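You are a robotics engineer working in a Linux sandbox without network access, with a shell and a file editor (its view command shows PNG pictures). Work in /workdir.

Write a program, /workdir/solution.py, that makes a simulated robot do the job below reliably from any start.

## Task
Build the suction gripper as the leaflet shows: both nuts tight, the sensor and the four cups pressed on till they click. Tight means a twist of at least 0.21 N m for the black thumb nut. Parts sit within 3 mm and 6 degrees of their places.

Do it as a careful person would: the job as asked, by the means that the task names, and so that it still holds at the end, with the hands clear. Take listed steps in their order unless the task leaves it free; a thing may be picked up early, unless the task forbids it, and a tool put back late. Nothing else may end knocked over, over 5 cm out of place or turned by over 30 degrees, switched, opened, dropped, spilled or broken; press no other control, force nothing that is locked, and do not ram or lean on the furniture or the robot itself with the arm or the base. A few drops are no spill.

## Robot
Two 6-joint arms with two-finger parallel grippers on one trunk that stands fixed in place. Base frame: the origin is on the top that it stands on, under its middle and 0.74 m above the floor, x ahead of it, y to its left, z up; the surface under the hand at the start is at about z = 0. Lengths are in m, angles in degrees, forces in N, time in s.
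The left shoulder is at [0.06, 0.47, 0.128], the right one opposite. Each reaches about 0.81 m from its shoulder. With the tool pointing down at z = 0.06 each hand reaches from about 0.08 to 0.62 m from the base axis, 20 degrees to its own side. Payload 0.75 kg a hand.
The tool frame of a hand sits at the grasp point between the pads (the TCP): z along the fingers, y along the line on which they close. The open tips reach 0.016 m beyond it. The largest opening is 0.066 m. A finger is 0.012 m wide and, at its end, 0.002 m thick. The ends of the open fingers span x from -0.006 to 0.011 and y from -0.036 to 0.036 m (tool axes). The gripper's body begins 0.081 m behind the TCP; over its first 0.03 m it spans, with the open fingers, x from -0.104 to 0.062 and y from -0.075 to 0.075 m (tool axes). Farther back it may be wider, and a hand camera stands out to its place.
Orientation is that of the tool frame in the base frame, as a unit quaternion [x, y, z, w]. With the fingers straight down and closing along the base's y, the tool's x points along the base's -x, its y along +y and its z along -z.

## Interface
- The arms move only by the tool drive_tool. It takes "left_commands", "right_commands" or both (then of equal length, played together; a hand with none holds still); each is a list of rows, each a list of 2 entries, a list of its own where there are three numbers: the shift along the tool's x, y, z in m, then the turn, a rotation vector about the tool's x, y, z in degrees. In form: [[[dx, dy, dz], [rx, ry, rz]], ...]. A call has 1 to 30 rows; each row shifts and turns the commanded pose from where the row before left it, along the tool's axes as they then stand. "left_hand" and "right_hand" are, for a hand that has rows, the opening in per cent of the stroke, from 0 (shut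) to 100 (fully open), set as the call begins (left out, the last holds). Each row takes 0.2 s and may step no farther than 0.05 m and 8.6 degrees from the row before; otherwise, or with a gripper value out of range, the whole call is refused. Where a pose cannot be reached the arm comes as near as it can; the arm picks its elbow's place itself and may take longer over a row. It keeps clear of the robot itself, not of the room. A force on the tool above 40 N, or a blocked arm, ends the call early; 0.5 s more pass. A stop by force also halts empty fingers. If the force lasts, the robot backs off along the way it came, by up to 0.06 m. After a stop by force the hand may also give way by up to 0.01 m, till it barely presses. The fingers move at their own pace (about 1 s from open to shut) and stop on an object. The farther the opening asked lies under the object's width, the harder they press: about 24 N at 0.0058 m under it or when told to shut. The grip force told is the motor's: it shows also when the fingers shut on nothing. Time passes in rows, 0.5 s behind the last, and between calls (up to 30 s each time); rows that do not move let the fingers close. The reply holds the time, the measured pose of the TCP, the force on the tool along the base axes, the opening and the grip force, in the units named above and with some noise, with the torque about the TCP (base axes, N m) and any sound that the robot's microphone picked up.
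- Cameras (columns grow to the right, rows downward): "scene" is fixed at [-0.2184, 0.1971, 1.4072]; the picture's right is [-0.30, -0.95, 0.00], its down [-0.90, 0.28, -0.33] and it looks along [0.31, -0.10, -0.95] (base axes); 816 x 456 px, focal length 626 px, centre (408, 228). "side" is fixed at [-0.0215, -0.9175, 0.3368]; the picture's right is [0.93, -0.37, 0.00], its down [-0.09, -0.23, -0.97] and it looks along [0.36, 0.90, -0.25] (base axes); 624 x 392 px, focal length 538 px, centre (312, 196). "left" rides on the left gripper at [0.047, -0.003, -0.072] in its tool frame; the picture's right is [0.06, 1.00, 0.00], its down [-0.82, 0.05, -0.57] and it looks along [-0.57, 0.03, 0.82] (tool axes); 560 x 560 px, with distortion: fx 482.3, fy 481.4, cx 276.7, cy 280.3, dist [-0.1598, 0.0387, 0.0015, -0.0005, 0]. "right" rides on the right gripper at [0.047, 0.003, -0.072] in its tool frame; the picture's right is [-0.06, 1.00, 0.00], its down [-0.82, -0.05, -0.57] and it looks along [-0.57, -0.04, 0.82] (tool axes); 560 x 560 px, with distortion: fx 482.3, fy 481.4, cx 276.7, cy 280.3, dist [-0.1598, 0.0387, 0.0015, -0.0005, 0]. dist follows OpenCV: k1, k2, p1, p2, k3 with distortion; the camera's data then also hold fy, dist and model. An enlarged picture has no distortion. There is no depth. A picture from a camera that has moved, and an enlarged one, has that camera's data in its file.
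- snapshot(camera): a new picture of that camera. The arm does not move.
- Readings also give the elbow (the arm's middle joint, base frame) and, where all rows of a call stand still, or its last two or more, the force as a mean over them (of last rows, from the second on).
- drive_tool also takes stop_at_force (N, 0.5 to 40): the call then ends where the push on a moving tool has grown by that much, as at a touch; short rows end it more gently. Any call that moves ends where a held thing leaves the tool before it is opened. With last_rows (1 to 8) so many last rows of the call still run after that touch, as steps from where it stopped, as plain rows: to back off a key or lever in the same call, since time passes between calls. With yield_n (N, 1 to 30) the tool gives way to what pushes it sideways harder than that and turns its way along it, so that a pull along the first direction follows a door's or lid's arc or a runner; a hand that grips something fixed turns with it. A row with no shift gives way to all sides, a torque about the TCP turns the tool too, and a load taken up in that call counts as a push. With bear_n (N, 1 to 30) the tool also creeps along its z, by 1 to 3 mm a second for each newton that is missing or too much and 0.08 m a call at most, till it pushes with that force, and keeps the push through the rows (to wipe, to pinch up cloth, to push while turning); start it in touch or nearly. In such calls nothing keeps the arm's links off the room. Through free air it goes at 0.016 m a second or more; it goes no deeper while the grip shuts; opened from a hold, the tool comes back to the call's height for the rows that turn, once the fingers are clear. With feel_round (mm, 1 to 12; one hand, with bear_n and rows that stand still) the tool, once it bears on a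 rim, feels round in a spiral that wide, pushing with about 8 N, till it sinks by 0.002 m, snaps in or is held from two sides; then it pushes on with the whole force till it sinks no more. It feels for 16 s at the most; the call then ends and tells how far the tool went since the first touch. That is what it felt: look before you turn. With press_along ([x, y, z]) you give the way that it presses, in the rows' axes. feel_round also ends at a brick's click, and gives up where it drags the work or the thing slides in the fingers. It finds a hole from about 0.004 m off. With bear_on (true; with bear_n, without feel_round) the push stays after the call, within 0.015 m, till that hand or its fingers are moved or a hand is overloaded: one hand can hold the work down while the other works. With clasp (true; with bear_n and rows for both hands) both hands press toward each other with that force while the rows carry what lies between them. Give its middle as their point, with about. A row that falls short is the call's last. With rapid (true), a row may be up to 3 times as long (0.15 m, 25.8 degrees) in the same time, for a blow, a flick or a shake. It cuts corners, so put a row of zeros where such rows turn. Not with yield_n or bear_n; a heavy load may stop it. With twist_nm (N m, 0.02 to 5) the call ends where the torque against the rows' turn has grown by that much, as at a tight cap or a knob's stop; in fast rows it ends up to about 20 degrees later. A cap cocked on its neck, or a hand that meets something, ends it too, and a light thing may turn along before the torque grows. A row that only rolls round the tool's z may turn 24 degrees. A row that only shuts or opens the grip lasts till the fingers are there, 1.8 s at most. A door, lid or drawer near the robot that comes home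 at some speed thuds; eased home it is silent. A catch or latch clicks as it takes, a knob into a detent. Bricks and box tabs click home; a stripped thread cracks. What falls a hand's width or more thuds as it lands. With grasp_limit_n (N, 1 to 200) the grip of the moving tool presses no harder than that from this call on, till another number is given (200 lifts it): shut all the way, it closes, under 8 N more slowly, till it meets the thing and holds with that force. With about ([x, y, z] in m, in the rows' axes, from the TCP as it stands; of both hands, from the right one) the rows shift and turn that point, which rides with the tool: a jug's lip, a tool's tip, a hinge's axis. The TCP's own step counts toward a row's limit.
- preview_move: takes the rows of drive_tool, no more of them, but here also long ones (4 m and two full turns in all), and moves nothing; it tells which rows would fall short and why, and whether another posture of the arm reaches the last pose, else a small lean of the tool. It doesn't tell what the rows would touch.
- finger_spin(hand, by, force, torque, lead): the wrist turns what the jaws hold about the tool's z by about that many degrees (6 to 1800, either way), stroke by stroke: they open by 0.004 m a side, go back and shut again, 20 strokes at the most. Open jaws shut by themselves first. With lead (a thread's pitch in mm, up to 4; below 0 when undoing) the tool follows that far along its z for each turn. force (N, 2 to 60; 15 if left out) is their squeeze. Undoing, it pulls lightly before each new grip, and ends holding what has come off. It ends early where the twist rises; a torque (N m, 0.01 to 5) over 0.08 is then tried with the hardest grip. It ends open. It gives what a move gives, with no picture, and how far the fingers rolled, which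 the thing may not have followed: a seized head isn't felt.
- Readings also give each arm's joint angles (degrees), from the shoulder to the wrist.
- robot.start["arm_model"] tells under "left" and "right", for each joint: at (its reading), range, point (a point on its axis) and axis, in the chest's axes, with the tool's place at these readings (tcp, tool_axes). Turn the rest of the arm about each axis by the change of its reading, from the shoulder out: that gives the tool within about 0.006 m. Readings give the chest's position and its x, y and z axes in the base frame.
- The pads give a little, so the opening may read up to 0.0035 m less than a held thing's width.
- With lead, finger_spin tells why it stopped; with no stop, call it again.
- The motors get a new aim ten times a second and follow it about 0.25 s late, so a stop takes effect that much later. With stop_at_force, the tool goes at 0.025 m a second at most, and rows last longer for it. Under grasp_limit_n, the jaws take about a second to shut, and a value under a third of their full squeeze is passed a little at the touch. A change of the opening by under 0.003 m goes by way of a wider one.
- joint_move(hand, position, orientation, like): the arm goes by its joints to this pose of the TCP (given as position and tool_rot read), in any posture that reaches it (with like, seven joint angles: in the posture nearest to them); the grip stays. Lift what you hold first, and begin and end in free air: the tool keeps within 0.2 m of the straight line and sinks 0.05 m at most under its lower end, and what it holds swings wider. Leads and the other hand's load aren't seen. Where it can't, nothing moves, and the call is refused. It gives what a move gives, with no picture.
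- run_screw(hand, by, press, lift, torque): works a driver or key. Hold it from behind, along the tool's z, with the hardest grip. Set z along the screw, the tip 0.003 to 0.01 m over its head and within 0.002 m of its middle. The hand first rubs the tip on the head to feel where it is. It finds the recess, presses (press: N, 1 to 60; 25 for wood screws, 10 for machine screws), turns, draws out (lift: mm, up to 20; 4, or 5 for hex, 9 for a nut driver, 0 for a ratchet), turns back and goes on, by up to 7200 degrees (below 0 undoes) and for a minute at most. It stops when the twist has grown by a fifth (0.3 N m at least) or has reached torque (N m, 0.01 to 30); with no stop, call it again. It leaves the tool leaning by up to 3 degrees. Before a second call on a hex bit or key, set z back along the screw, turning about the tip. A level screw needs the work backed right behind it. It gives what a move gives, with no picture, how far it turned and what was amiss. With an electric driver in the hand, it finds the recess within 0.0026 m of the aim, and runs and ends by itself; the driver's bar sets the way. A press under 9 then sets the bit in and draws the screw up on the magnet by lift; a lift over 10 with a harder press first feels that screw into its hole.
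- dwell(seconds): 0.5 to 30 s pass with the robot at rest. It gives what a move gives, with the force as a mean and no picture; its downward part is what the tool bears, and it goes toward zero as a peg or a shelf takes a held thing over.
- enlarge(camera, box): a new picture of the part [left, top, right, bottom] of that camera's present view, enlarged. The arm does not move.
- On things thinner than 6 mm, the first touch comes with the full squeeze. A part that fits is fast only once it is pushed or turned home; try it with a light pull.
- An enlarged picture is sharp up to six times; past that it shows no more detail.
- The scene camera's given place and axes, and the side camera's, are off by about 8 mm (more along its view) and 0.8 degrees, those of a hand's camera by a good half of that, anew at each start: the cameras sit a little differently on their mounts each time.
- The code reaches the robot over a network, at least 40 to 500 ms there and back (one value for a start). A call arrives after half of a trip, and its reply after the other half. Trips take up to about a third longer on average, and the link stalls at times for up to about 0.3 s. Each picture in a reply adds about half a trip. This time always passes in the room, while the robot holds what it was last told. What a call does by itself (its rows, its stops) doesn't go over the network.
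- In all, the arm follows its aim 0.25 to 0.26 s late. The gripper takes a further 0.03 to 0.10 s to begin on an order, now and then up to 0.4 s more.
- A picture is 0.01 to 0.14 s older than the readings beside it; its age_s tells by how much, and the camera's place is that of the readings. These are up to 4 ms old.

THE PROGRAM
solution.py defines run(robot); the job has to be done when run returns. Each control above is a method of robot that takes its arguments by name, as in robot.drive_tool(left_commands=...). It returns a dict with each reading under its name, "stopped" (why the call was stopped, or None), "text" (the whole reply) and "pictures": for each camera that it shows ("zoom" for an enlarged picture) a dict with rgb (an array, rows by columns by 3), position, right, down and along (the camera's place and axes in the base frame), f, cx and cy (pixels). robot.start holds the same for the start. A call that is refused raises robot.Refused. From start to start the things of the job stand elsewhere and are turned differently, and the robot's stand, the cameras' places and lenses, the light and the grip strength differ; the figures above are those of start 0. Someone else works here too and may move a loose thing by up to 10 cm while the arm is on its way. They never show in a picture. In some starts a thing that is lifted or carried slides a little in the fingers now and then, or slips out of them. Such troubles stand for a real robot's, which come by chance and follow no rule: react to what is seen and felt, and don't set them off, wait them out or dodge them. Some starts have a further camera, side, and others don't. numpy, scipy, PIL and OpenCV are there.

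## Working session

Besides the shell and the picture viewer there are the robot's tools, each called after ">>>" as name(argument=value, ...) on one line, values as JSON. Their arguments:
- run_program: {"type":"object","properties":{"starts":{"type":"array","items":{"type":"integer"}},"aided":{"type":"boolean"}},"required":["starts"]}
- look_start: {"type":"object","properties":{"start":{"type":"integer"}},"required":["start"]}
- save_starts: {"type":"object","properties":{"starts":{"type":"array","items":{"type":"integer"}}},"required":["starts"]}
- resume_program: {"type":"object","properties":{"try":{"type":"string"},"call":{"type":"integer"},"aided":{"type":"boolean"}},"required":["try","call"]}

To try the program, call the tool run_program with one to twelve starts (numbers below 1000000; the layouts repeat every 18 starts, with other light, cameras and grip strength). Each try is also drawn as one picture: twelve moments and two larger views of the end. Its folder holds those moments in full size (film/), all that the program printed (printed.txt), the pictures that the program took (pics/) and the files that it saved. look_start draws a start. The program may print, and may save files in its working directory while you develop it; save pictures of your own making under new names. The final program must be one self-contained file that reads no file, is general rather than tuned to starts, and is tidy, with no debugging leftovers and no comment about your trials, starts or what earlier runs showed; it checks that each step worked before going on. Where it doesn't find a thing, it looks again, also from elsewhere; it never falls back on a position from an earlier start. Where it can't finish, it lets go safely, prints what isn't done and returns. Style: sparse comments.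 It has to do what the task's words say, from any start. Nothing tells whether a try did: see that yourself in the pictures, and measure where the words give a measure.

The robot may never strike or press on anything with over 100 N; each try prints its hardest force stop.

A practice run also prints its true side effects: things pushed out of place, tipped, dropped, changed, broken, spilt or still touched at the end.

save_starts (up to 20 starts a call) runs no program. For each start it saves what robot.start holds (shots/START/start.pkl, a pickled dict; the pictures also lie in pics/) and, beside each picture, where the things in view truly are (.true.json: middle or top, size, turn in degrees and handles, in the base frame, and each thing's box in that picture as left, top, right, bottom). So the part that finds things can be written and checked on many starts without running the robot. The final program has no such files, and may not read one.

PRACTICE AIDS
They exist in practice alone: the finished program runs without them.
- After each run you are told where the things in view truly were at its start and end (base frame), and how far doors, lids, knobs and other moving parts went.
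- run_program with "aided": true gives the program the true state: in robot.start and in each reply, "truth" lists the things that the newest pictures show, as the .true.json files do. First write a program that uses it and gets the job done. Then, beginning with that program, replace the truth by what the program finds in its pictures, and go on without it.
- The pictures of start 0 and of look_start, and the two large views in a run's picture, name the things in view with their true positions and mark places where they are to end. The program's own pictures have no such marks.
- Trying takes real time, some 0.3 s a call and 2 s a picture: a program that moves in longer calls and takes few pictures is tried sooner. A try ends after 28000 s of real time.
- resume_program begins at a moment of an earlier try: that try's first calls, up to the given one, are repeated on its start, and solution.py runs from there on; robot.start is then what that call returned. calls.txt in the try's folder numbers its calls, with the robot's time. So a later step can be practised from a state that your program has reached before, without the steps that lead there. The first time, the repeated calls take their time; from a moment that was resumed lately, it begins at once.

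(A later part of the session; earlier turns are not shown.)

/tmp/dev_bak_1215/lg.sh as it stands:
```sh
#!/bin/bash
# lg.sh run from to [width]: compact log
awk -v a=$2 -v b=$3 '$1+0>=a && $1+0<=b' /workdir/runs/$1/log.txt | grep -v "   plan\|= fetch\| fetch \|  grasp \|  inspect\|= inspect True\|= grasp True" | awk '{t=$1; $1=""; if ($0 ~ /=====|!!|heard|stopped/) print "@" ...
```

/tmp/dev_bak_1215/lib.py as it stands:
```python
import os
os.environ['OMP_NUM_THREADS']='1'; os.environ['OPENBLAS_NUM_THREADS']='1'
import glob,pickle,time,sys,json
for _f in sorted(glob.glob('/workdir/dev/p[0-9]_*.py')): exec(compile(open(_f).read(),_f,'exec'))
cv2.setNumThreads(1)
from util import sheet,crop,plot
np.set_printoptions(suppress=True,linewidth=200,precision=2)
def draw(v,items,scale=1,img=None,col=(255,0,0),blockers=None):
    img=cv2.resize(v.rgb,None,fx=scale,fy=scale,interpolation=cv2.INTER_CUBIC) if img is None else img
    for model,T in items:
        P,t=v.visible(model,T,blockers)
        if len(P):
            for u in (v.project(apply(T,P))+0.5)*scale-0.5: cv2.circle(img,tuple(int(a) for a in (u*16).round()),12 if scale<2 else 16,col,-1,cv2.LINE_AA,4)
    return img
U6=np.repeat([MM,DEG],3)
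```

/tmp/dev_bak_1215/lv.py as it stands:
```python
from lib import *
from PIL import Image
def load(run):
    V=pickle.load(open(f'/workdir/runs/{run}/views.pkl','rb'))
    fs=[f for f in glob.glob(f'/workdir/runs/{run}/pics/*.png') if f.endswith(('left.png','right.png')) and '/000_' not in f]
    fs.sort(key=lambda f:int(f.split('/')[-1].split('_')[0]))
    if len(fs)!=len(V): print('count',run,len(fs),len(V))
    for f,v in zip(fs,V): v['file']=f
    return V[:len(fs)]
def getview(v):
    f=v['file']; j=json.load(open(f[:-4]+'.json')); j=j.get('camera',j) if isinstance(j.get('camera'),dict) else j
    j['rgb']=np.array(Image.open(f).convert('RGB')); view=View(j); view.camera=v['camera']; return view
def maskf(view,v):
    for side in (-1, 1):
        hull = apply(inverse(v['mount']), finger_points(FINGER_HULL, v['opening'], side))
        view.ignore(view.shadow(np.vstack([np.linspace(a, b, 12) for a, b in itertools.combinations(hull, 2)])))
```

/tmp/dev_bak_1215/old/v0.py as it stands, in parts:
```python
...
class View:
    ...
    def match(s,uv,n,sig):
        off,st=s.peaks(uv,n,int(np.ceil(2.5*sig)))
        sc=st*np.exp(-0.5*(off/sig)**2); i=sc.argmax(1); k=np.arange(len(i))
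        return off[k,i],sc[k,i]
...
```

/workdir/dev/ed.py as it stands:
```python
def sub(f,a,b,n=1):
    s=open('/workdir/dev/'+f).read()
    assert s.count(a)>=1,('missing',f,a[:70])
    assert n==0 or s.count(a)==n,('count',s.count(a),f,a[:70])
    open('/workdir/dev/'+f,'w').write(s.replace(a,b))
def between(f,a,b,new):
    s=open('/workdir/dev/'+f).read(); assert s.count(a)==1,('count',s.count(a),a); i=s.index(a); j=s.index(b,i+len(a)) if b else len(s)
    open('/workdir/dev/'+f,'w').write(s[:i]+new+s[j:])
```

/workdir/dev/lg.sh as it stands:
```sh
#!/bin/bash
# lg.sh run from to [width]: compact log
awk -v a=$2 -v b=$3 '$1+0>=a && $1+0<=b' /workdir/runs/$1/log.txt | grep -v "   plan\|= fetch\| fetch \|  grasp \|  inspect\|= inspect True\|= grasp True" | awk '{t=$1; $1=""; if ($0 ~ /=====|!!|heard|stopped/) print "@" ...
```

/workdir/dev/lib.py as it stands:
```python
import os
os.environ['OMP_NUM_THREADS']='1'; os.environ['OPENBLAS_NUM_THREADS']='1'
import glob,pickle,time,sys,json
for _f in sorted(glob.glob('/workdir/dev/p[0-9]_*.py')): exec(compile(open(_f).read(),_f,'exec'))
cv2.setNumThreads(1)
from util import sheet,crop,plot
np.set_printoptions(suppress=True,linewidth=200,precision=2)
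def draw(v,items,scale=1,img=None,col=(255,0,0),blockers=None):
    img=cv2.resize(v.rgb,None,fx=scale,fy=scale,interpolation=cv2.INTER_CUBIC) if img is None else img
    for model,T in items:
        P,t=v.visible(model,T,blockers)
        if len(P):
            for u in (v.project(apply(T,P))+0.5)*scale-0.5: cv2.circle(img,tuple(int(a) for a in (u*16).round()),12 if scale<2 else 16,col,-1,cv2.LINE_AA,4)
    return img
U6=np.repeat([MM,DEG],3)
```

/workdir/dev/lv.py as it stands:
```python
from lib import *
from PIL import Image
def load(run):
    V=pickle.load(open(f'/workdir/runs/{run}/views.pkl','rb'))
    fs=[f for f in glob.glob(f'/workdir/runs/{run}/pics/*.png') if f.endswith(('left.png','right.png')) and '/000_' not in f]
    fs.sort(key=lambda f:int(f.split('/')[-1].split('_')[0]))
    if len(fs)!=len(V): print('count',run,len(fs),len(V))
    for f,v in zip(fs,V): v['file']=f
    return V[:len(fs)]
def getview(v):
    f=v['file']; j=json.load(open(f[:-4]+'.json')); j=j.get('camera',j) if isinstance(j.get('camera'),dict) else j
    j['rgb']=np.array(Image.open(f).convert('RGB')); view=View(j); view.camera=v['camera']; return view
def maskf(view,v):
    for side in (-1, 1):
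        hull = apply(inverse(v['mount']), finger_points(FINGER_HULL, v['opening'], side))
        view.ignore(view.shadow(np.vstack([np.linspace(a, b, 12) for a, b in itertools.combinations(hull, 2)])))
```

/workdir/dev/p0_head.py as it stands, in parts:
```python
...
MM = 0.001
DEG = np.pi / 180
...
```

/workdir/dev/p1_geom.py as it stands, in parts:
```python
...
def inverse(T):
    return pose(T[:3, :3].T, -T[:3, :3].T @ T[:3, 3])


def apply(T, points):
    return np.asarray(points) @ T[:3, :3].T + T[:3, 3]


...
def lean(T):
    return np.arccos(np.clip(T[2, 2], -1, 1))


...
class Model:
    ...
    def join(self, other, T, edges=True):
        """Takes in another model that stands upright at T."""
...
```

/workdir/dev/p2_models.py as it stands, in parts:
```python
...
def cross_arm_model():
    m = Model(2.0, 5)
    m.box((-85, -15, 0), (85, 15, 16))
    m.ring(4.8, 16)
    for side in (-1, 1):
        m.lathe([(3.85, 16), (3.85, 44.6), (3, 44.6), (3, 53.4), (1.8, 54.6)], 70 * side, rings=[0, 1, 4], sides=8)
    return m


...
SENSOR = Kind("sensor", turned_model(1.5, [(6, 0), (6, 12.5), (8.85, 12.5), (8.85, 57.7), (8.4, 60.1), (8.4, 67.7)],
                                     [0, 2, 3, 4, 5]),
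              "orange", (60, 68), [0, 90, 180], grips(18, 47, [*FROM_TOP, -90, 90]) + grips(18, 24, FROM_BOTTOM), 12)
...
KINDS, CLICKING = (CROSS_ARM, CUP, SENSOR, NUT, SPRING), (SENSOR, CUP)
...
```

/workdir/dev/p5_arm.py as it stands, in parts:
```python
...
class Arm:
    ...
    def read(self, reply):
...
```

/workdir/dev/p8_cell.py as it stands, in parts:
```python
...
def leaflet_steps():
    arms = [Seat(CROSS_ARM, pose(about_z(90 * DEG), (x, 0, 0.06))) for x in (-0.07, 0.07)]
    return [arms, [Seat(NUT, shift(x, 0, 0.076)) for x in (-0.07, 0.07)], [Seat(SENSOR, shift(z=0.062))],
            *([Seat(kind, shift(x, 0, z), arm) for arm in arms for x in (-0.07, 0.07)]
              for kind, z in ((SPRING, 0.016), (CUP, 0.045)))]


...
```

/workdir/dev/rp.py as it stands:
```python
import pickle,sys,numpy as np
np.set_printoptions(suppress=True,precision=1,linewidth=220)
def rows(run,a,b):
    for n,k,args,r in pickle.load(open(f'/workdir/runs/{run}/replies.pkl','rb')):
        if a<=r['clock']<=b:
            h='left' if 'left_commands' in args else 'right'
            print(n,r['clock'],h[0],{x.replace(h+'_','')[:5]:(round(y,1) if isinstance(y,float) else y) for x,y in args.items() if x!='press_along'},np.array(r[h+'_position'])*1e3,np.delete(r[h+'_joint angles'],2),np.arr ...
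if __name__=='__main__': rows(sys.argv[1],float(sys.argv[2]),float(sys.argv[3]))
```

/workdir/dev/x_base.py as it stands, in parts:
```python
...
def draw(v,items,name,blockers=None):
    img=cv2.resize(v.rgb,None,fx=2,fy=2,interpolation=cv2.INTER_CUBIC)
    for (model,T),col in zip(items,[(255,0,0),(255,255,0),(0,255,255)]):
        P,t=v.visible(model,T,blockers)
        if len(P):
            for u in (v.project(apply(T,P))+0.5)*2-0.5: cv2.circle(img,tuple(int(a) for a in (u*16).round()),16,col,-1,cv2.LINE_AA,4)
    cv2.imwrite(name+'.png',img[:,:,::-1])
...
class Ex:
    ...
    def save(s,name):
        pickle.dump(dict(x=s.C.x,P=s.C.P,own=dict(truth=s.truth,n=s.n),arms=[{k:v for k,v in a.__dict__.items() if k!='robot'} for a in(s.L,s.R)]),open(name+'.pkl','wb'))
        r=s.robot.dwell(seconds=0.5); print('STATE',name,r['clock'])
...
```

```bash
cd /workdir/dev; python3 - <<'E'
from ed import *
sub('p2_models.py',"(1.8, 54.6)], 70 * side","(1.8, 54.6)], 68 * side")
sub('p8_cell.py',"for arm in arms for x in (-0.07, 0.07)]","for arm in arms for x in (-0.068, 0.068)]")
E
./lg.sh 024_start38 1082 1421 4000; echo; ./lg.sh 024_start39 1659 2014 4500; echo; ./lg.sh 024_start18 1590 1700; python3 rp.py 024_start18 1598 1620 | cut -c1-250
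```

```text
@1082.5 ===== seat:sensor[0. 0.] call 456; = plan (sensor@[128. -301. 33.] l0, <right grip -20 cost 0.2 tilt 20 at [130. -293. 57.] l0>, None) 1s; = plan (sensor@[129. -300. 34.] l1, <right grip -20 cost 0.2 tilt 19 at [131. -292. 57.] l1>, None) 1s; ih M(0.60,145,1,) [-3.1 0. -1.6 -0.2 -2.6 -0.2]; held 16.8 [-3. 0. -1.8 -0.2 -2.6 -0.2]; fit right seat:sensor[0. 0.]; ih M(0.53,143,2,) [1.3 1.2 -1.7 -0.8 -0.1 -0.6]; ob M(0.49,673,13); sk [2.6 -0.5 13.4] l2.8; se [1. 0.9 14.2] l2.8; ih M(0.58,143,0,) [-0.2 0.8 -0.6 -0.4 -0.4 -0.7]; ob M(0.56,464,4); sk [2. 0. 5.2] l1.6; se [-0.2 -0.4 3.6] l1.5; sk [3.6 0.9 1.9] l1.6; feel_round [-5.2 -1.4 -2.7] l1.1; ih M(0.35,121,1,) [-1.3 0.4 -1.3 -0.4 -0.6 -0.2]; ob M(0.60,423,2); sk [-5.4 -1.8 15.6] l1.8; sk [1.8 1.3 12.6] l2.1; se [1.1 -0.2 13.1] l1.7; ih M(0.28,120,0,) [0.2 -0.7 -0.2 0.3 0.2 0.8]; ob M(0.57,455,4); sk [3.2 0.1 4.] l1.5; se [0.2 -0. 3.5] l1.1; sk [4.2 -1.1 -0.4] l1.2;@1172.1 stop 3 : sank; feel_round [10.8 -1.8 -11.9] l1.5; ih M(0.47,120,1,) [-1.7 -0.1 -2.3 0.1 -1.9 -0.]; ob M(0.55,362,5); sk [9.2 -2.5 18.8] l2.2; sk [1.7 -0.3 14.5] l2.3; se [1.7 -0.3 14.5] l2.3; ih M(0.43,65,1,) [1. -0.9 -1.3 0.8 0.4 0.4]; ob M(0.58,431,4); sk [2.9 -3. 2.2] l1.6; se [0.2 0.3 4.4] l1.7; sk [1.9 0.2 1.3] l1.8;@1197.4 stop 3 : sank; feel_round [3.3 3.8 -9.7] l1.8; ih M(0.45,66,1,) [-1.6 -0.6 -1.9 0.6 -0.8 0.3]; ob M(0.59,372,4); sk [0.9 4.9 18.5] l3.8; sk [1.3 -0.8 13.7] l2.2; se [1.3 -0.8 13.7] l2.2; ih M(0.40,65,0,) [-0.2 -0.5 0.4 0.4 -0.1 0.3]; ob M(0.56,443,3); sk [2.4 -1.2 3.7] l1.6; se [-0.4 -0.2 3.6] l1.5; sk [1.9 -0.8 -6.] l1.0; sk [3.2 0. -9.6] l0.9; press [0.4 -0. -11.] l0.5 6; press [-10.5 -1.2 -15.9] l3.1 9; press [-25.6 -4.7 -32.5] l7.0 11.5; press [-39.5 -9. -47.1] l10.6 14; review seat:sensor[0. 0.]; ob M(0.54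,700,4); measure None; ob M(0.59,606,1); measure None; ob M(0.52,768,2); measure None;@1238.7 !! review Trouble('it is not in its seat') ['review:2011']; recover; find_body; ob M(0.56,1014,0); search sensor; = search (sensor@[133. -55. 9.] l88) 8s; = plan (sensor@[133. -55. 9.] l88, <right grip -90 cost 0.2 tilt 2 at [138. -62. 22.] l88>, <right grip -90 cost 0.1 tilt 0 at [425. -434. 21.] l90 way 1.0>) 18s; = plan (sensor@[133. -55. 9.] l88, <right grip 90 cost 0.2 tilt 2 at [143. -69. 23.] l88>, <right grip 90 cost 0.1 tilt 0 at [425. -443. 21.] l90 way 1.0>) 19s; ih M(0.47,166,1,) [1.2 0.3 -2.8 0. 1.5 0.5]; held 16.8 [1.3 0.3 -2. 0. 2. 0.5]; put <right grip 90 cost 0.1 tilt 0 at [425. -443. 21.] l90>; ih M(0.53,166,0,) [0.2 -0.3 0.8 -0. -0.6 -0.3]; = plan (sensor@[425. -425. 9.] l90, <right grip -40 cost 0.8 tilt 50 at [425. -445. 20.] l90>, None) 1s; = plan (sensor@[428. -428. 9.] l87, <right grip -40 cost 0.7 tilt 47 at [427. -447. 22.] l87>, None) 1s; ih M(0.56,159,1,) [-1.4 -0.4 0.2 0.3 -1.6 0.2]; held 16.8 [-1.4 -0.4 -0.7 0.3 -1.3 0.2]; fit right seat:sensor[0. 0.]; ih M(0.60,158,0,) [0.1 -0.1 0.1 0.1 0.1 0.1]; ob M(0.48,536,8); sk [-0.8 1.4 13.] l1.9; se [-0.8 1.4 13.] l1.9; ih M(0.57,158,0,) [-0.1 -0.1 -0. 0. -0.1 0.]; ob M(0.57,455,4); sk [-1.1 0.6 1.8] l1.4; se [-0.3 -0.5 3.6] l1.3; sk [0.6 0.6 -5.2] l1.2; sk [0.7 1.1 -10.1] l0.7;@1415.4 heard snap; press [2.2 0.4 -11.4] l1.5 6;
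@1421.0 ===== seat:spring[-69. -72.] call 597; = plan (spring@[161. 316. 15.] l1, <left grip -30 cost 0.2 tilt 30 at [166. 307. 28.] l1>, None) 5s;



@1659.9 ===== seat:cup[-70. -70.] call 715; = plan (cup@[229. -342. 30.] l0, <right grip -30 cost 0.1 tilt 30 at [236. -338. 55.] l0>, None) 2s; = plan (cup@[229. -342. 31.] l0, <right grip -30 cost 0.1 tilt 30 at [236. -337. 55.] l0>, None) 1s; ih M(0.74,87,0,) [-0.6 -0.1 -0.4 0. -0.1 0.]; held 38.1 [-0.2 -0.1 -0.1 0. -0.7 0.]; fit right seat:cup[-70. -70.]; ih M(0.69,87,0,) [-0.1 -0. -0.1 0. 0. 0.]; ob M(0.49,334,6); sk [-0. 1.2 15.8] l2.5; se [-1.3 0.3 14.] l2.3; ih M(0.70,87,0,) [0.1 -0. 0.1 0. 0.2 0.]; ob M(0.47,273,2); sk [0.8 2.8 7.3] l2.1; se [-0.1 0.2 3.7] l2.0; sk [1.2 2.4 -0.3] l2.3;@1717.9 stop 3 : sank; feel_round [0.3 7.6 -9.1] l3.0; ih M(0.55,83,2,) [-1.8 -0.5 1.2 0.1 0.4 0.1]; ob M(0.51,201,1); sk [-0.4 10.7 23.4] l7.0; sk [-1.7 1.4 14.5] l2.2; se [-1.7 1.4 14.5] l2.2; ih M(0.51,83,0,) [0.5 -0.1 0.3 0.1 1. 0.1]; ob M(0.49,286,1); sk [0.2 2.2 5.5] l2.3; se [-0.3 0.1 4.9] l1.6; sk [0.7 1.9 -2.4] l1.6; sk [0.8 2.3 -2.6] l1.6; press [0.6 2.5 -2.8] l1.8 6; press [0.8 1.8 -2.9] l2.5 9; press [1.1 -0.5 -2.8] l3.5 11.5; press [2.1 -5.5 -3.1] l4.9 14; review seat:cup[-70. -70.]; ob M(0.57,445,3); measure None; ob M(0.61,92,2); measure None; ob M(0.51,595,2); measure None;@1765.2 !! review Trouble('it is not in its seat') ['review:2011']; recover; find_body; ob M(0.56,930,3); = plan (cup@[393. -168. 18.] l180, <right grip 130 cost 1.0 tilt 50 at [381. -164. 37.] l180>, <right grip 130 cost 1.3 tilt 57 at [54. -150. 22.] l73 way 1.0>) 27s; = plan (cup@[392. -167. 18.] l180, <right grip 130 cost 1.0 tilt 50 at [380. -164. 37.] l180>, <right grip 130 cost 1.3 tilt 57 at [54. -150. 22.] l73 way 1.0>) 28s; ih M(0.52,154,0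,) [0.7 -0. -0.4 -0.1 -0.1 -0.2]; held 16.7 [-0.1 -0. -0.4 -0.1 -0.8 -0.2]; put <right grip 130 cost 1.3 tilt 57 at [54. -150. 22.] l73>; ih M(0.57,155,0,) [-0. -0. 0.1 0.2 0.2 0.2]; = plan (cup@[75. -150. 15.] l73, <right grip 30 cost 0.4 tilt 43 at [102. -150. 25.] l73>, None) 2s; = plan (cup@[77. -149. 15.] l76, <right grip 40 cost 0.3 tilt 36 at [104. -149. 25.] l76>, None) 1s; ih M(0.57,241,0,) [0.3 -0.5 -0.3 0.5 0.3 -0.5]; held 38.1 [0.4 -0.5 0.2 0.5 -0. -0.5]; fit right seat:cup[-70. -70.]; ih M(0.55,241,0,) [-0.1 0. 0. -0. -0.2 0.]; ob M(0.70,59,4,False);@1929.7 !! fit Trouble('the body is not where it was') ['fit:1901']; recover; set_aside right; put <right grip 40 cost 0.4 tilt 40 at [153. -125. 47.] l0>; ih M(0.58,240,0,) [0.2 -0. -0. 0.1 0. -0.]; find_body; ob M(0.56,959,3); = plan (cup@[150. -125. 18.] l0, <left grip 20 cost 0.3 tilt 20 at [150. -125. 47.] l0>, None) 3s; = plan (cup@[150. -123. 18.] l0, <left grip 20 cost 0.2 tilt 20 at [150. -123. 47.] l0>, None) 2s; ih M(0.57,188,0,) [-0.3 0.4 -0.4 -0.5 0. 0.2]; held 38.1 [-1.3 0.4 -0.6 -0.5 -1. 0.2]; fit left seat:cup[-70. -70.]; ih M(0.54,189,0,) [0.1 -0. -0.2 0. -0. 0.]; ob M(0.51,508,2); sk [0.9 1.2 14.] l2.7; se [0.9 1.2 14.] l2.7; ih M(0.55,189,0,) [-0. 0. 0.1 -0. 0. 0.]; ob M(0.46,472,2); sk [1.3 0.3 4.6] l1.8; se [-0.3 -0.1 4.2] l1.6; sk [-0.3 -1.3 -6.5] l0.7;@2008.8 heard snap; sk [-0.4 -1.7 -9.4] l0.4;


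 sk [-0.5 0.9 2.9] l0.6; se [-0.2 0.1 3.9] l0.3; sk [0.5 0.6 -0.7] l0.4;@1597.3 stop 3 : sank; feel_round [0.2 0.7 -8.3] l0.3; ih M(0.68,109,0,) [-0.1 -0.1 -0.2 0.1 -0.3 0.1]; ob M(0.57,567,1); sk [0.3 0.4 -8.6] l0.6;@1602.2 heard snap; press [0.7 -0.4 -9.7] l1.4 6; finish;@1616.9 !! travel Trouble('the right arm did not arrive') ['travel:1534'];

786 1599.3 r {'hand': 'right', 'posit': [0.3707060501318279, -0.06963864659878752, 0.16389076723363633], 'orien': [0.3676425556056647, 0.7763834069382703, 0.2292671473575172, -0.4577164317360765], 'like': [32.025107808864455, 31.830283424275198, 0.0,
787 1600.4 r {'comma': 2} [370.9 -72.2 148.4] [31.8 33.3 76.7 60.7 86.7 69.2] [ 1. -0.  5.] 37.7  
788 1602.2 r {'comma': 5} [370.4 -72.2 147.4] [32.1 32.9 76.5 59.4 86.2 69.6] [ 6. 11. 18.] 38.0 snap 
789 1604.1 r {'comma': 2, 'hand': 84.8} [370.4 -72.2 147.6] [32.1 32.9 76.5 59.4 86.2 69.5] [ 1. -0.  1.] 55.8  
790 1607.3 r {'comma': 12} [373.1 -79.  192.9] [30.2 27.3 80.  65.  85.4 68.5] [10.  5. -1.] 55.8  
791 1608.3 l {'comma': 1, 'hand': 100.0} [295.1 422.5 290.9] [ 11.5 -21.5  99.7  -0.1 101.6  -0.4] [ 0. -0. -0.] 66.0  
792 1609.2 r {'hand': 'left', 'posit': [0.2938379523574577, 0.42277889264479424, 0.29567781828661766], 'orien': [0.10343018691115664, 0.9945678871879498, -0.0002595804502895961, 0.011698154897697072], 'like': [11.500745885937523, -22.253672056597086,
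793 1610.7 l {'comma': 3} [300.8 420.5 288.6] [ 11.8 -20.1  98.9  -0.2 101.6  -0.2] [-6.  3. -5.] 66.0  
794 1611.9 r {'comma': 1, 'hand': 96.7} [373.4 -79.7 193.9] [30.1 27.1 80.2 65.2 85.3 68.5] [10.  6. -1.] 63.8  
795 1616.9 r {'comma': 21} [ 291.8 -435.4  269. ] [  5.2 -23.5 105.5   3.9  97.5  -4.6] [7. 1. 3.] 63.8  
```

```bash
cd /workdir/dev; cat rp.py sh.py; python3 rp.py 024_start38 1108 1150 | grep -v "'like'" | cut -c1-150; python3 - <<'E'
from lv import *
V=[v for v in load('024_start38') if 1085<v['clock']<1225 and v['held']]
ims=[]
for v in V:
    view=getview(v)
    img=draw(view,[(SENSOR.model,inverse(v['mount'])@v['held'][1])],1)
    t=[t for t in v['truth'] if 'sensor' in t['name']]
    print(v['clock'],round(v['opening']/MM,1),[(x['centre'],x['tilt']) for x in t], (apply(v['camera']@inverse(v['mount'])@v['held'][1],SENSOR.middle)/MM).round(1))
    ims.append(img[130:530,90:490])
from PIL import Image
Image.fromarray(np.vstack([np.hstack(ims[:4]),np.hstack(ims[4:8])])).save('/workdir/pics/a.png')
E
```

```text
import pickle,sys,numpy as np
np.set_printoptions(suppress=True,precision=1,linewidth=220)
def rows(run,a,b):
    for n,k,args,r in pickle.load(open(f'/workdir/runs/{run}/replies.pkl','rb')):
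        if a<=r['clock']<=b:
            h='left' if 'left_commands' in args else 'right'
            print(n,r['clock'],h[0],{x.replace(h+'_','')[:5]:(round(y,1) if isinstance(y,float) else y) for x,y in args.items() if x!='press_along'},np.array(r[h+'_position'])*1e3,np.delete(r[h+'_joint angles'],2),np.array(r[h+'_force']).round(),round(r[h+'_opening']*1e3,1),r.get('heard') or '',(r['stopped'] or '')[:90])
if __name__=='__main__': rows(sys.argv[1],float(sys.argv[2]),float(sys.argv[3]))
import sys,glob,cv2
from util import sheet
# sh.py run cols size pattern...
run,cols,size=sys.argv[1],int(sys.argv[2]),int(sys.argv[3]); fs=[f for p in sys.argv[4:] for f in sorted(glob.glob(f'/workdir/runs/{run}/{p}'))]
ims=[]
for f in fs:
    im=cv2.imread(f)[:,:,::-1]; im=cv2.resize(im,(size,size*im.shape[0]//im.shape[1]),interpolation=cv2.INTER_AREA).copy(); cv2.putText(im,f.split('/')[-1][:-4],(3,14),0,0.5,(255,255,255),1); ims.append(im)
h=max(i.shape[0] for i in ims); ims=[cv2.copyMakeBorder(i,0,h-i.shape[0],0,0,0) for i in ims]
sheet(ims,'a',min(cols,len(ims)))
469 1108.3 r {'comma': 11} [ 135.  -278.9   96.4] [ 71.  -20.4 137.1  -2.8  67.5  -2.2] [ 1.  2. -4.] 16.8  
471 1114.5 r {'comma': 23} [288.9  -5.6 210.9] [  71.1   19.7   70.3  -20.2   73.7 -116.8] [ -2. -10.  -5.] 16.8  
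473 1117.7 r {'comma': 8} [283.4  -8.7 153.3] [  71.6   17.9   84.8  -23.    58.7 -109.8] [ 3. 10. -0.] 16.8  
474 1119.3 r {'comma': 4} [285.   -7.8 146.7] [  71.4   18.6   84.9  -22.9   58.1 -108.9] [-1. -2.  2.] 16.8  
475 1120.3 r {'comma': 1} [283.3  -6.3 147.5] [  71.7   18.7   84.6  -23.    58.4 -109. ] [-2. -5. -3.] 16.8  
477 1123.1 r {'comma': 5} [287.2  -6.4 138.7] [  70.9   19.5   84.8  -22.1   57.4 -109.3] [-1.  1.  3.] 16.8  
478 1124.1 r {'comma': 1} [286.4  -6.4 138.2] [  70.9   19.5   84.9  -21.7   57.5 -109.5] [-0.  0. -1.] 16.8  
479 1125.1 r {'comma': 1} [286.3  -6.8 137.7] [  70.9   19.5   84.9  -21.7   57.5 -109.5] [2. 5. 1.] 16.8  
480 1126.0 r {'comma': 1} [285.5  -6.7 137.1] [  70.8   19.5   85.   -21.2   57.4 -109.6] [ 1.  1. -1.] 16.8  
481 1127.0 r {'comma': 1} [285.8  -6.9 137.2] [  70.8   19.5   85.   -21.3   57.4 -109.6] [-0. -1. -2.] 16.8  
482 1129.3 r {'comma': 7} [288.6  -5.4 135.4] [  70.8   20.    84.8  -22.3   57.  -109.3] [-4. -8.  8.] 16.8  
483 1145.5 r {'comma': 3, 'bear_': 4, 'feel_': 4.0} [279.6  -6.8 130.5] [  72.1   20.1   85.5  -23.2   57.9 -106. ] [-4. -9.  4.] 16.8  
486 1149.3 r {'comma': 6} [280.2  -7.8 148.2] [  72.1   18.2   85.4  -23.5   58.2 -107.3] [ 2.  3. -4.] 16.8  
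1108.3 16.8 [([0.141, -0.297, 0.074], 8)] [ 131.  -296.6   73. ]
1114.5 16.8 [([0.307, -0.016, 0.183], 7)] [297.  -20.5 182.6]
1120.3 16.8 [([0.304, -0.017, 0.12], 9)] [294.4 -21.7 121.3]
1145.5 16.8 [([0.301, -0.018, 0.107], 11)] [290.6 -23.6 104.8]
1154.2 16.8 [([0.308, -0.017, 0.122], 12)] [296.7 -22.7 120.5]
1172.1 16.8 [([0.317, -0.018, 0.098], 13)] [305.2 -23.6  95.3]
1179.6 16.8 [([0.31, -0.017, 0.123], 15)] [297.4 -23.  121.7]
1197.4 16.8 [([0.311, -0.012, 0.098], 20)] [297.4 -18.2  97.4]
1204.5 16.8 [([0.313, -0.017, 0.121], 20)] [296.9 -23.5 121.2]
```

View /workdir/pics/a.png

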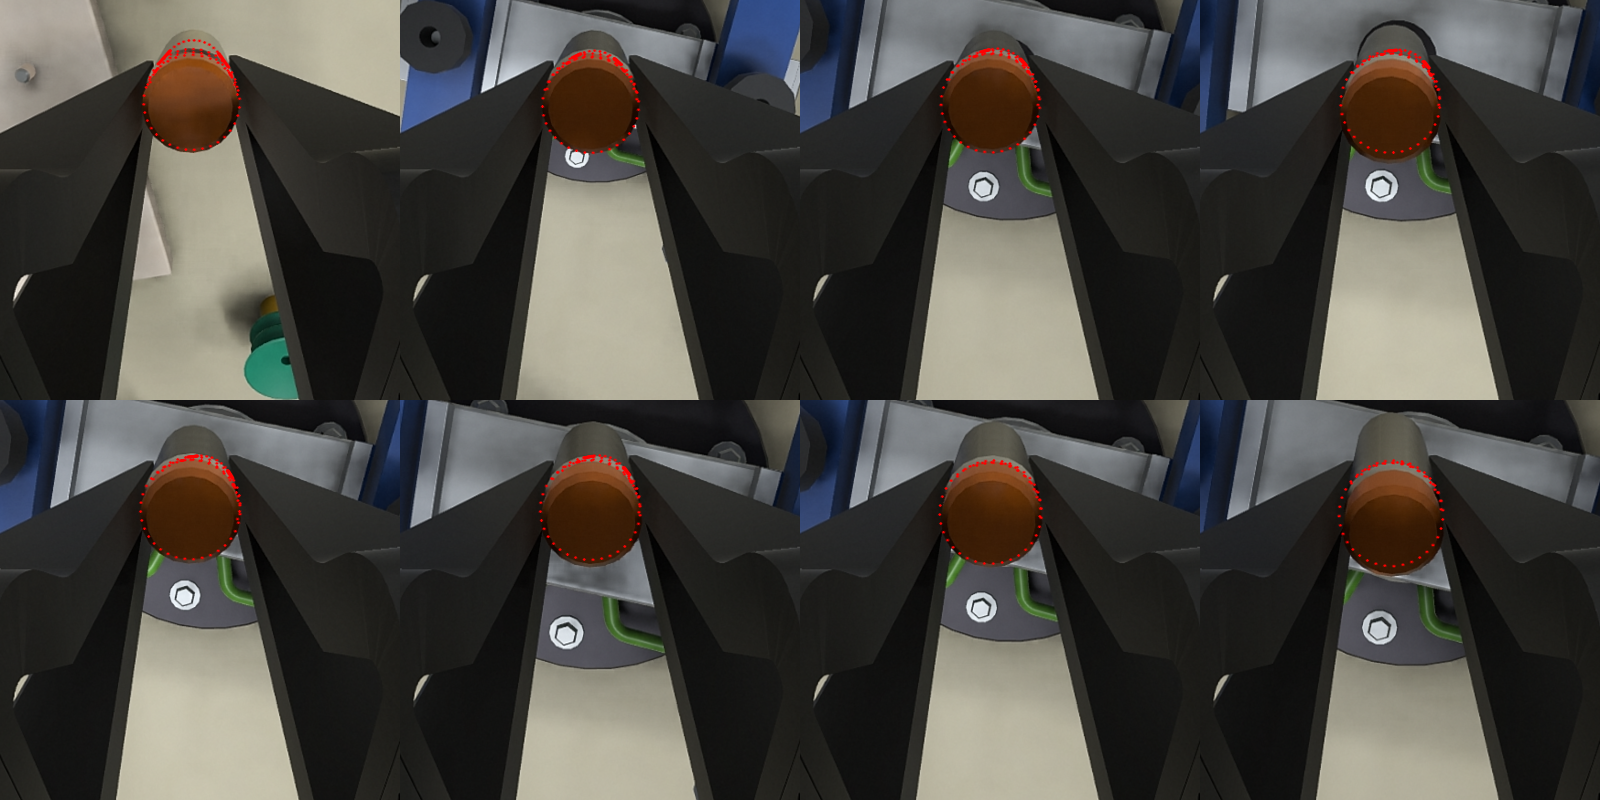

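```bash
cd /workdir/dev; cat > t8.py <<'E'
from lv import *
import re
names={'cup':'green suction cup','sensor':'sheet sensor','spring':'stem spring','thumb nut':'black thumb nut'}
K={k.name:k for k in KINDS}
for run in sys.argv[1:]:
    V=pickle.load(open(f'/workdir/runs/{run}/views.pkl','rb')); out=collections.defaultdict(list); last=None
    for v in V:
        if not v['held'] or v['held'][0] not in('cup','sensor'): last=None; continue
        n,T=v['held']; W=v['camera']@inverse(v['mount'])@T; c=apply(W,K[n].middle)
        ts=[t for t in v['truth'] if t['name']==names[n] and np.linalg.norm(t['centre']-c)<0.03]
        if not ts: continue
        ang=np.arctan2(T[0,2],-T[2,2])/DEG
        if last!=n: print(); print(run[4:],n,round(v['clock']),'grip',round(ang),end=': '); last=n
        print(f"{lean(W)/DEG:.0f}/{ts[0]['tilt']}",end=' ')
E
python3 t8.py 024_start{18,37,38,39,26,30,33}
```

```text
start18 sensor 870 grip -11: 4/3 0/1 2/1 
start18 cup 1276 grip -20: 4/4 0/0 3/3 
start18 cup 1334 grip 30: 5/5 1/1 2/2 
start18 cup 1403 grip 10: 8/7 0/1 3/3 
start18 cup 1512 grip -130: 178/177 73/72 
start18 cup 1574 grip 59: 78/77 1/1 1/1 0/0 
start37 sensor 1000 grip 10: 7/7 0/1 3/2 
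start37 cup 1534 grip 21: 5/5 0/1 3/3 
start37 cup 1587 grip 21: 6/6 0/0 2/2 
start37 cup 1643 grip 10: 7/7 0/0 3/3 
start37 cup 1737 grip -130: 178/178 73/72 
start37 cup 1792 grip 30: 78/78 0/0 4/3 
start38 sensor 1108 grip 20: 12/8 1/7 3/9 1/11 2/12 1/13 2/15 2/20 2/20 
start38 sensor 1337 grip -90: 91/92 92/91 
start38 sensor 1388 grip 40: 88/90 0/0 2/2 
start38 cup 1921 grip -20: 2/2 0/0 3/3 
start38 cup 1988 grip 10: 3/4 1/6 2/5 2/8 
start38 cup 2095 grip 0: 3/4 1/0 3/3 
start38 cup 2145 grip 10: 7/7 1/2 2/2 
start39 sensor 1130 grip 9: 12/7 0/0 2/3 
start39 cup 1522 grip 30: 4/4 1/1 2/2 
start39 cup 1599 grip -10: 4/3 0/1 3/3 1/9 3/4 
start39 cup 1681 grip 31: 6/6 1/1 2/3 3/11 2/13 
start39 cup 1862 grip -129: 179/179 72/72 
start39 cup 1923 grip -40: 77/77 0/1 0/1 
start39 cup 1989 grip -19: 2/2 0/0 3/3 
start39 cup 2099 grip -130: 179/179 72/72 
start39 cup 2148 grip 30: 78/77 1/2 3/4 
start26 sensor 1064 grip 0: 5/5 0/0 3/3 
start26 cup 1457 grip -1: 2/3 1/0 3/3 
start26 cup 1532 grip -19: 2/2 0/0 4/4 
start26 cup 1601 grip -20: 3/3 0/1 2/2 
start26 cup 1659 grip 9: 8/9 1/0 3/3 
start30 sensor 849 grip 10: 5/6 0/0 3/3 
start30 cup 1470 grip 10: 4/4 0/0 2/2 1/10 2/1 
start30 cup 1570 grip 11: 6/6 0/0 3/3 
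start30 cup 1631 grip 10: 9/8 0/0 3/4 
start30 cup 1694 grip 10: 9/9 0/1 4/4 
start33 sensor 814 grip -10: 3/3 1/1 3/2 
start33 cup 1198 grip 10: 4/4 0/1 2/3 
start33 cup 1267 grip 0: 4/4 0/2 2/3 
start33 cup 1309 grip 10: 6/6 0/0 3/3 
start33 cup 1360 grip 9: 7/7 0/1 4/4 
```

```bash
cd /workdir/dev; ./lg.sh 024_start30 967 1267 3800; ./lg.sh 024_start33 996 1100 2000
```

```text
@967.3 ===== seat:spring[-68. -73.] call 466; = plan (spring@[328. 266. 27.] l2, <left grip -30 cost 0.2 tilt 32 at [328. 255. 40.] l2>, None) 5s; = plan (spring@[329. 267. 27.] l1, <left grip -30 cost 0.2 tilt 31 at [338. 271. 40.] l1>, None) 2s; ih M(0.48,116,1,) [1.1 -0.7 -0.4 1.3 -0. 0.8]; held 12.9 [0.6 -0.7 -1.3 1.3 -0.2 0.8]; fit left seat:spring[-68. -73.]; ih M(0.48,116,0,) [0. -0.1 0.1 0.1 0.5 0.1]; ob M(0.47,335,6); sk [-1.8 -1.2 14.5] l2.1; se [-1.8 -1.2 14.5] l2.1; ih M(0.48,116,0,) [-0.1 0. 0.1 0. -0.1 0.]; ob M(0.38,282,6); sk [-1.3 -1.5 3.4] l1.6; se [-0.2 0.1 4.9] l1.5; sk [-1.7 -1.6 -7.] l0.8; ih M(0.48,118,0,) [0.2 -0.1 -0.2 0.3 0.1 0.2]; ob M(0.38,258,2); sk [-2.1 -1.9 -10.5] l0.7; ih M(0.49,117,0,) [-0.1 -0.2 0.3 0.3 0.2 0.2]; ob M(0.32,277,11);@1035.8 stop 3 : sank; feel_round [-3.5 -0.4 -38.9] l2.0; ih M(0.51,123,2,) [1.1 0.6 0.9 -1.2 3.2 -0.6]; ob M(0.37,192,5); sk [-5.8 -4.6 14.9] l8.7; sk [0.1 0.7 12.5] l1.9; se [-0.4 1.1 13.7] l1.6; ih M(0.53,118,0,) [-0.3 -0.1 -0.4 0.2 -1.3 0.1]; ob M(0.41,308,6); sk [-1.3 -2.9 9.4] l1.1; se [-0.1 0.9 0.8] l1.3; sk [-1.6 -1.4 -5.] l0.2; ih M(0.53,116,0,) [-0.1 -0.1 -0.9 0.1 -1.1 0.1]; ob M(0.37,262,12); sk [-1.5 -2.2 -9.8] l1.3; ih M(0.49,118,0,) [-0.6 -0.4 0.1 0.7 -0.9 0.4]; ob M(0.39,295,7);@1069.2 stop 3 : sank; feel_round [-3. -0.5 -36.7] l2.1; ih M(0.50,124,3,) [-1.4 0.9 -0.6 -1.6 -3.5 -1.1]; ob M(0.33,231,5); sk [-2.7 -2.1 22.8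] l1.5; sk [-1.4 -0.1 12.1] l1.4; se [0.8 -1.7 15.] l2.0; ih M(0.56,122,0,) [0.2 -0.2 0.3 0.5 0.6 0.3]; ob M(0.40,223,1); sk [-0.4 0.7 -0.6] l0.9; se [-0.3 -0.4 4.1] l1.1; sk [-0.2 -1.1 -1.4] l0.9; ih M(0.54,122,0,) [-0. 0.1 -0.1 -0.1 -0.2 -0.1]; ob M(0.40,247,5); feel_round [-5.4 -0.1 -39.4] l0.1; ih M(0.54,118,3,) [1.8 -0.6 1.8 1.1 5.5 0.6]; ob M(0.37,192,3); sk [-5.7 -4.2 23.5] l10.5; sk [-1.2 0.1 14.9] l2.5; se [-1.2 0.1 14.9] l2.5; ih M(0.51,117,1,) [-1.1 0.2 -1.2 -0.4 -3.6 -0.2]; ob M(0.41,310,5); sk [-0.6 0.1 -0.4] l1.4; se [-0.4 -0. 4.8] l2.2; sk [-1.2 0.3 -11.4] l3.2; ih M(0.54,117,0,) [0.2 -0. -0.4 -0. -0.1 -0.]; ob M(0.37,282,11); sk [-1.7 -1.4 -10.1] l2.9; ih M(0.54,124,1,) [-0.8 0.6 -0.6 -1.2 -2.3 -0.7]; ob M(0.41,289,25);@1128.8 stop 3 : sank; feel_round [-2.2 2.3 -34.2] l6.7; ih M(0.50,124,0,) [-0.2 0.1 0.1 -0.1 0.1 -0.1]; ob M(0.33,246,4); sk [-5.1 -0.2 20.6] l2.5; sk [-0.9 -0.2 9.7] l1.2; se [-0.6 -0.7 13.7] l1.0; ih M(0.55,122,0,) [0.1 -0.3 0.4 0.6 0.5 0.4]; ob M(0.42,250,1); sk [-0.5 -0.7 3.9] l0.8; se [-0.3 0.4 3.2] l0.3; sk [-0.1 -1.5 -1.7] l0.6; ih M(0.53,122,0,) [-0.1 -0. 0.2 0.1 0. 0.1]; ob M(0.40,253,2); sk [0.3 -3.1 -1.9] l0.7; ih M(0.54,123,0,) [-0. 0.1 -0.1 -0.2 -0.2 -0.1]; ob M(0.40,235,2);@1156.9 stop 3 : sank; feel_round [-4.3 1.3 -11.4] l0.6; ih M(0.55,119,1,) [0.6 -0.4 0.4 0.8 1.5 0.5]; ob M(0.38,237,2); sk [-5.1 -0.3 17.8] l3.7;@1160.9 !! fit Trouble('it does not go on') ['fit:1940']; recover; set_aside left; put <left grip -30 cost 0.2 tilt 31 at [184. 145. 26.] l0>; ih M(0.55,121,0,) [-0.7 0.2 0.1 -0.3 -1.1 -0.2]; sk [-33.4 287.9 -109.5] l0.0; se [-33.4 287.9 -109.5] l0.0; sk [-34.6 289.2 -116.1] l0.9; find_body; ob M(0.51,1182,3); = plan (spring@[175. 150. 14.] l0, <left grip -30 cost 0.1 tilt 30 at [184. 145. 28.] l0>, None) 4s; = plan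 (spring@[174. 152. 14.] l1, <left grip -30 cost 0.1 tilt 31 at [183. 146. 27.] l1>, None) 2s; ih M(0.51,113,1,) [-0.4 0.2 1.3 -0.4 0.4 -0.2]; held 12.9 [-0.2 0.2 0.9 -0.4 0.5 -0.2]; fit left seat:spring[-68. -73.]; ih M(0.52,113,0,) [-0.1 0.1 -0.1 -0.2 0.1 -0.1]; ob M(0.44,376,4); sk [-1.2 0.5 11.7] l1.6; se [-0.3 -0.4 13.3] l1.9; ih M(0.50,113,0,) [0. 0. -0.1 -0. -0. -0.]; ob M(0.38,257,3); sk [-1.8 0.4 0.7] l0.8; se [-0. 0.3 4.1] l0.9; sk [-1.4 0.1 -3.9] l0.3; ih M(0.52,113,0,) [0.4 0.3 -0.5 -0.6 0.3 -0.4]; ob M(0.40,269,26); sk [-0.1 -0.9 -11.6] l0.5; ih M(0.52,113,0,) 


@996.9 ===== seat:spring[69. -70.] call 485; = plan (spring@[368. 229. 27.] l0, <left grip -30 cost 0.2 tilt 30 at [368. 219. 40.] l0>, None) 3s; = plan (spring@[368. 229. 26.] l1, <left grip -30 cost 0.2 tilt 30 at [365. 219. 40.] l1>, None) 1s; ih M(0.45,169,1,) [0.4 0.1 -1.1 0.3 -1.1 0.2]; held 13.7 [-0.6 0.1 -1.5 0.3 -1.5 0.2]; fit left seat:spring[69. -70.]; ih M(0.55,120,0,) [0.2 -0.1 -1. 0.2 0.3 0.1]; ob M(0.55,341,3); sk [-0.4 0.8 13.7] l2.5; se [-0.4 0.8 13.7] l2.5; ih M(0.56,122,0,) [0. -0.1 0.1 0.2 0.1 0.1]; ob M(0.52,296,4); sk [-0.4 -0.3 3.9] l1.7; se [-0.4 -0.3 3.9] l1.7; sk [-0.1 -2.3 -0.1] l1.8; ih M(0.56,123,0,) [-0.1 0.1 -0. -0.2 -0.2 -0.1]; ob M(0.52,243,2);@1047.8 stop 3 : sank; feel_round [-0.1 0.5 -10.7] l1.6; ih M(0.53,165,3,) [-1.7 0.1 -0.8 -0.3 -6.8 -0.3]; ob M(0.50,258,6); sk [-0.3 -0.6 -11.8] l2.6; ih M(0.54,165,0,) [-0.2 -0. 0.1 0.2 -0.3 0.1]; ob M(0.53,254,2);@1059.3 stop 3 : sank; feel_round [-0.8 -0.9 -33.2] l2.5; ih M(0.48,168,3,) [1.4 0.1 3.2 -0.4 5.8 -0.2]; ob M(0.47,236,11); sk [-2.9 -6.3 19.4] l7.5; sk [-0.9 -0.2 12.9] l2.3; se [-0.9 -0.2 12.9] l2.3; ih M(0.57,166,1,) [0.6 0.4 -0.7 -0.9 1.5 -0.3]; ob M(0.52,281,8); sk [-0.5 -0.9 3.1] l2.2; se [0.2 -0.2 4.8] l2.2;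 sk [-1.3 -1.4 -5.4] l1.5; ih M(0.51,124,0,) [0.4 -0.1 -0.2 0.3 0.7 0.1]; ob M(0.49,239,8); sk [-1.4 -2.2 -11.8] l1.6; ih M(0.49,121,0,) [0.2 -0.4 -0. 0.7 0.3 0.4]; ob M(0.46,226,7);@1083.3 stop 3 : sank; feel_round [-1. -2.7 -32.8] l2.5; ih M(0.52,124,2,) [-0.6 -1. 0.4 1.6 -0.2 0.9]; ob M(0.52,195,14); sk [-0.4 -2.2 -33.6] l3.1; review seat:spring[69. -70.]; ob M(0.57,385,10); measure [-1. 1.8 1.7 -0.5 -0.8 0.];
```

```bash
cd /workdir/dev; python3 - <<'E'
import re
for s in (18,37,38,39,26,30,33):
    L=open(f'../runs/024_start{s}/log.txt').read().split('\n')
    for i,l in enumerate(L):
        if ' tighten ' in l and '=' not in l:
            pre=[x.split()[3] for x in L[max(0,i-14):i] if re.match(r'\s*[\d.]+\s+r ',x)]
            j=i+1; o=[]
            while ' r ' in L[j]: o.append(L[j].split()[3][:5]); op=L[j].split()[4]; j+=1
            print(s,' '.join(l.split()[2:4])[:14],'pre',' '.join(pre[-6:]),'|',' '.join(o),op,L[j].split()[3])
E
./lg.sh 024_start26 540 706 2600
```

```text
18 left 0.045 pre 0.07 0.0 0.04 0.1 0.16 -0.24 | 0.12 0.3 0.37 0.42 26.7 True
18 left 0.05 pre 0.05 0.05 0.04 -0.12 0.12 -0.16 | 0.15 0.3 0.38 0.35 27.0 True
37 right 0.04 pre 0.0 0.09 0.04 0.04 0.11 -0.27 | 0.03 0.39 0.41 26.9 True
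37 right 0.04 pre 0.08 0.03 0.03 0.09 -0.03 -0.23 | 0.22 0.23 0.25 0.26 0.32 0.34 0.38 26.9 True
38 right 0.04 pre 0.01 0.05 0.06 0.08 0.03 -0.2 | 0.08 0.29 0.29 0.3 0.32 0.32 0.36 26.9 True
38 left 0.05 pre 0.08 0.07 0.1 0.09 0.2 -0.25 | 0.12 0.19 0.25 0.34 0.35 0.34 0.39 27.1 True
39 right 0.05 pre 0.04 0.04 0.1 0.04 0.13 -0.27 | 0.07 0.28 0.32 0.32 0.35 0.4 28.2 True
39 left 0.04 pre 0.05 -0.01 -0.02 0.09 0.03 -0.16 | 0.11 0.19 0.24 0.26 0.31 0.36 0.35 26.8 True
26 right 0.05 pre 0.04 0.01 0.09 0.06 0.04 -0.14 | 0.14 0.11 0.17 0.18 0.22 0.22 0.19 0.28 0.33 0.33 0.33 0.35 0.4 26.8 True
26 right 0.04 pre 0.02 0.02 0.06 0.02 0.02 -0.12 | 0.22 0.18 0.25 0.27 0.34 0.33 0.38 27.3 True
30 right 0.07 pre 0.08 -0.02 0.07 0.04 0.06 -0.16 | 0.09 0.22 0.23 0.26 0.32 0.3 0.38 0.45 26.9 True
30 left 0.05 pre 0.02 0.0 0.04 0.05 0.06 -0.21 | 0.18 0.17 0.23 0.3 0.33 0.39 26.7 True
33 right 0.05 pre 0.06 0.06 0.02 0.1 0.03 -0.24 | 0.07 0.3 0.3 0.32 0.29 0.42 26.6 True
33 left 0.04 pre 0.05 0.06 0.09 0.05 0.19 -0.29 | 0.16 0.28 0.31 0.32 0.34 0.4 26.6 True
 nut [193.1 -89.5 83.5] off [0.2 -0.2 10.2] [([0.263, -0.091, 0.044], -1.0)]; r 90 0.07 28.6; r 90 0.09 28.6; r 90 0.03 28.6; nut [193.2 -88.7 83.1] off [0.3 -0.2 10.1] [([0.263, -0.09, 0.044], -1.0)]; r 90 0.07 28.1; r 90 0.09 28.1; r 90 0.06 28.1; nut [192.8 -87. 82.1] off [-0.4 -0.5 9.4] [([0.263, -0.09, 0.044], -1.0)]; r 90 0.09 27.3; r 90 0.05 27.3; r 90 0.03 27.3; nut [192.8 -85.4 81.2] off [-0.3 -0.1 9.9] [([0.263, -0.089, 0.044], -2.0)]; r 90 0.05 26.8; r 90 0.03 26.8; r 89 0.04 26.8; nut [192.8 -84.1 80.1] off [-0.6 -0.1 9.3] [([0.263, -0.088, 0.044], -3.0)]; r 90 0.04 26.8; r 90 0.03 26.8; r 90 0.01 26.8; nut [192.8 -83. 79.3] off [0.5 -0.5 10.7] [([0.263, -0.088, 0.044], -3.0)]; r 90 0.1 26.8; r 90 0.04 26.8; r 89 0.01 26.8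; nut [192.8 -81.9 78.3] off [0.2 0.7 10.7] [([0.263, -0.087, 0.044], -3.0)]; r 90 0.06 26.8; r 90 0.04 26.8; r 89 0.01 26.8; nut [192.7 -79.9 77.5] off [0.6 0.1 9.8] [([0.263, -0.086, 0.044], -4.0)]; r 90 0.09 26.8; r 90 0.06 26.8; r 89 0.04 26.8; nut [192.4 -78.5 76.5] off [-0.4 -0.4 9.6] [([0.262, -0.085, 0.044], -5.0)];@677.7 stop 6 : the torque grew by the amount asked; th (0.02, -0.14); r 90 -0.14 26.8; tighten right 0.05; r 2 0.14 26.8; r 2 0.11 26.8; r 2 0.17 26.8; r 2 0.18 26.8; r 2 0.22 26.8; r 2 0.22 26.8; r 2 0.19 26.8; r 2 0.28 26.8; r 2 0.33 26.8; r 2 0.33 26.8; r 2 0.33 26.8; r 2 0.35 26.8; r 2 0.4 26.8; = tighten True 0s; review seat:thumb nut[-70. 0.]; ob M(0.51,910,4); measure [-0. 0.1 -0. -0.4 0.4 -0.]; review seat:cross arm[-70. 0.]; ob M(0.52,805,2); measure [-0.1 -0.5 -0.4 0.6 -0.5 -0.1];
```

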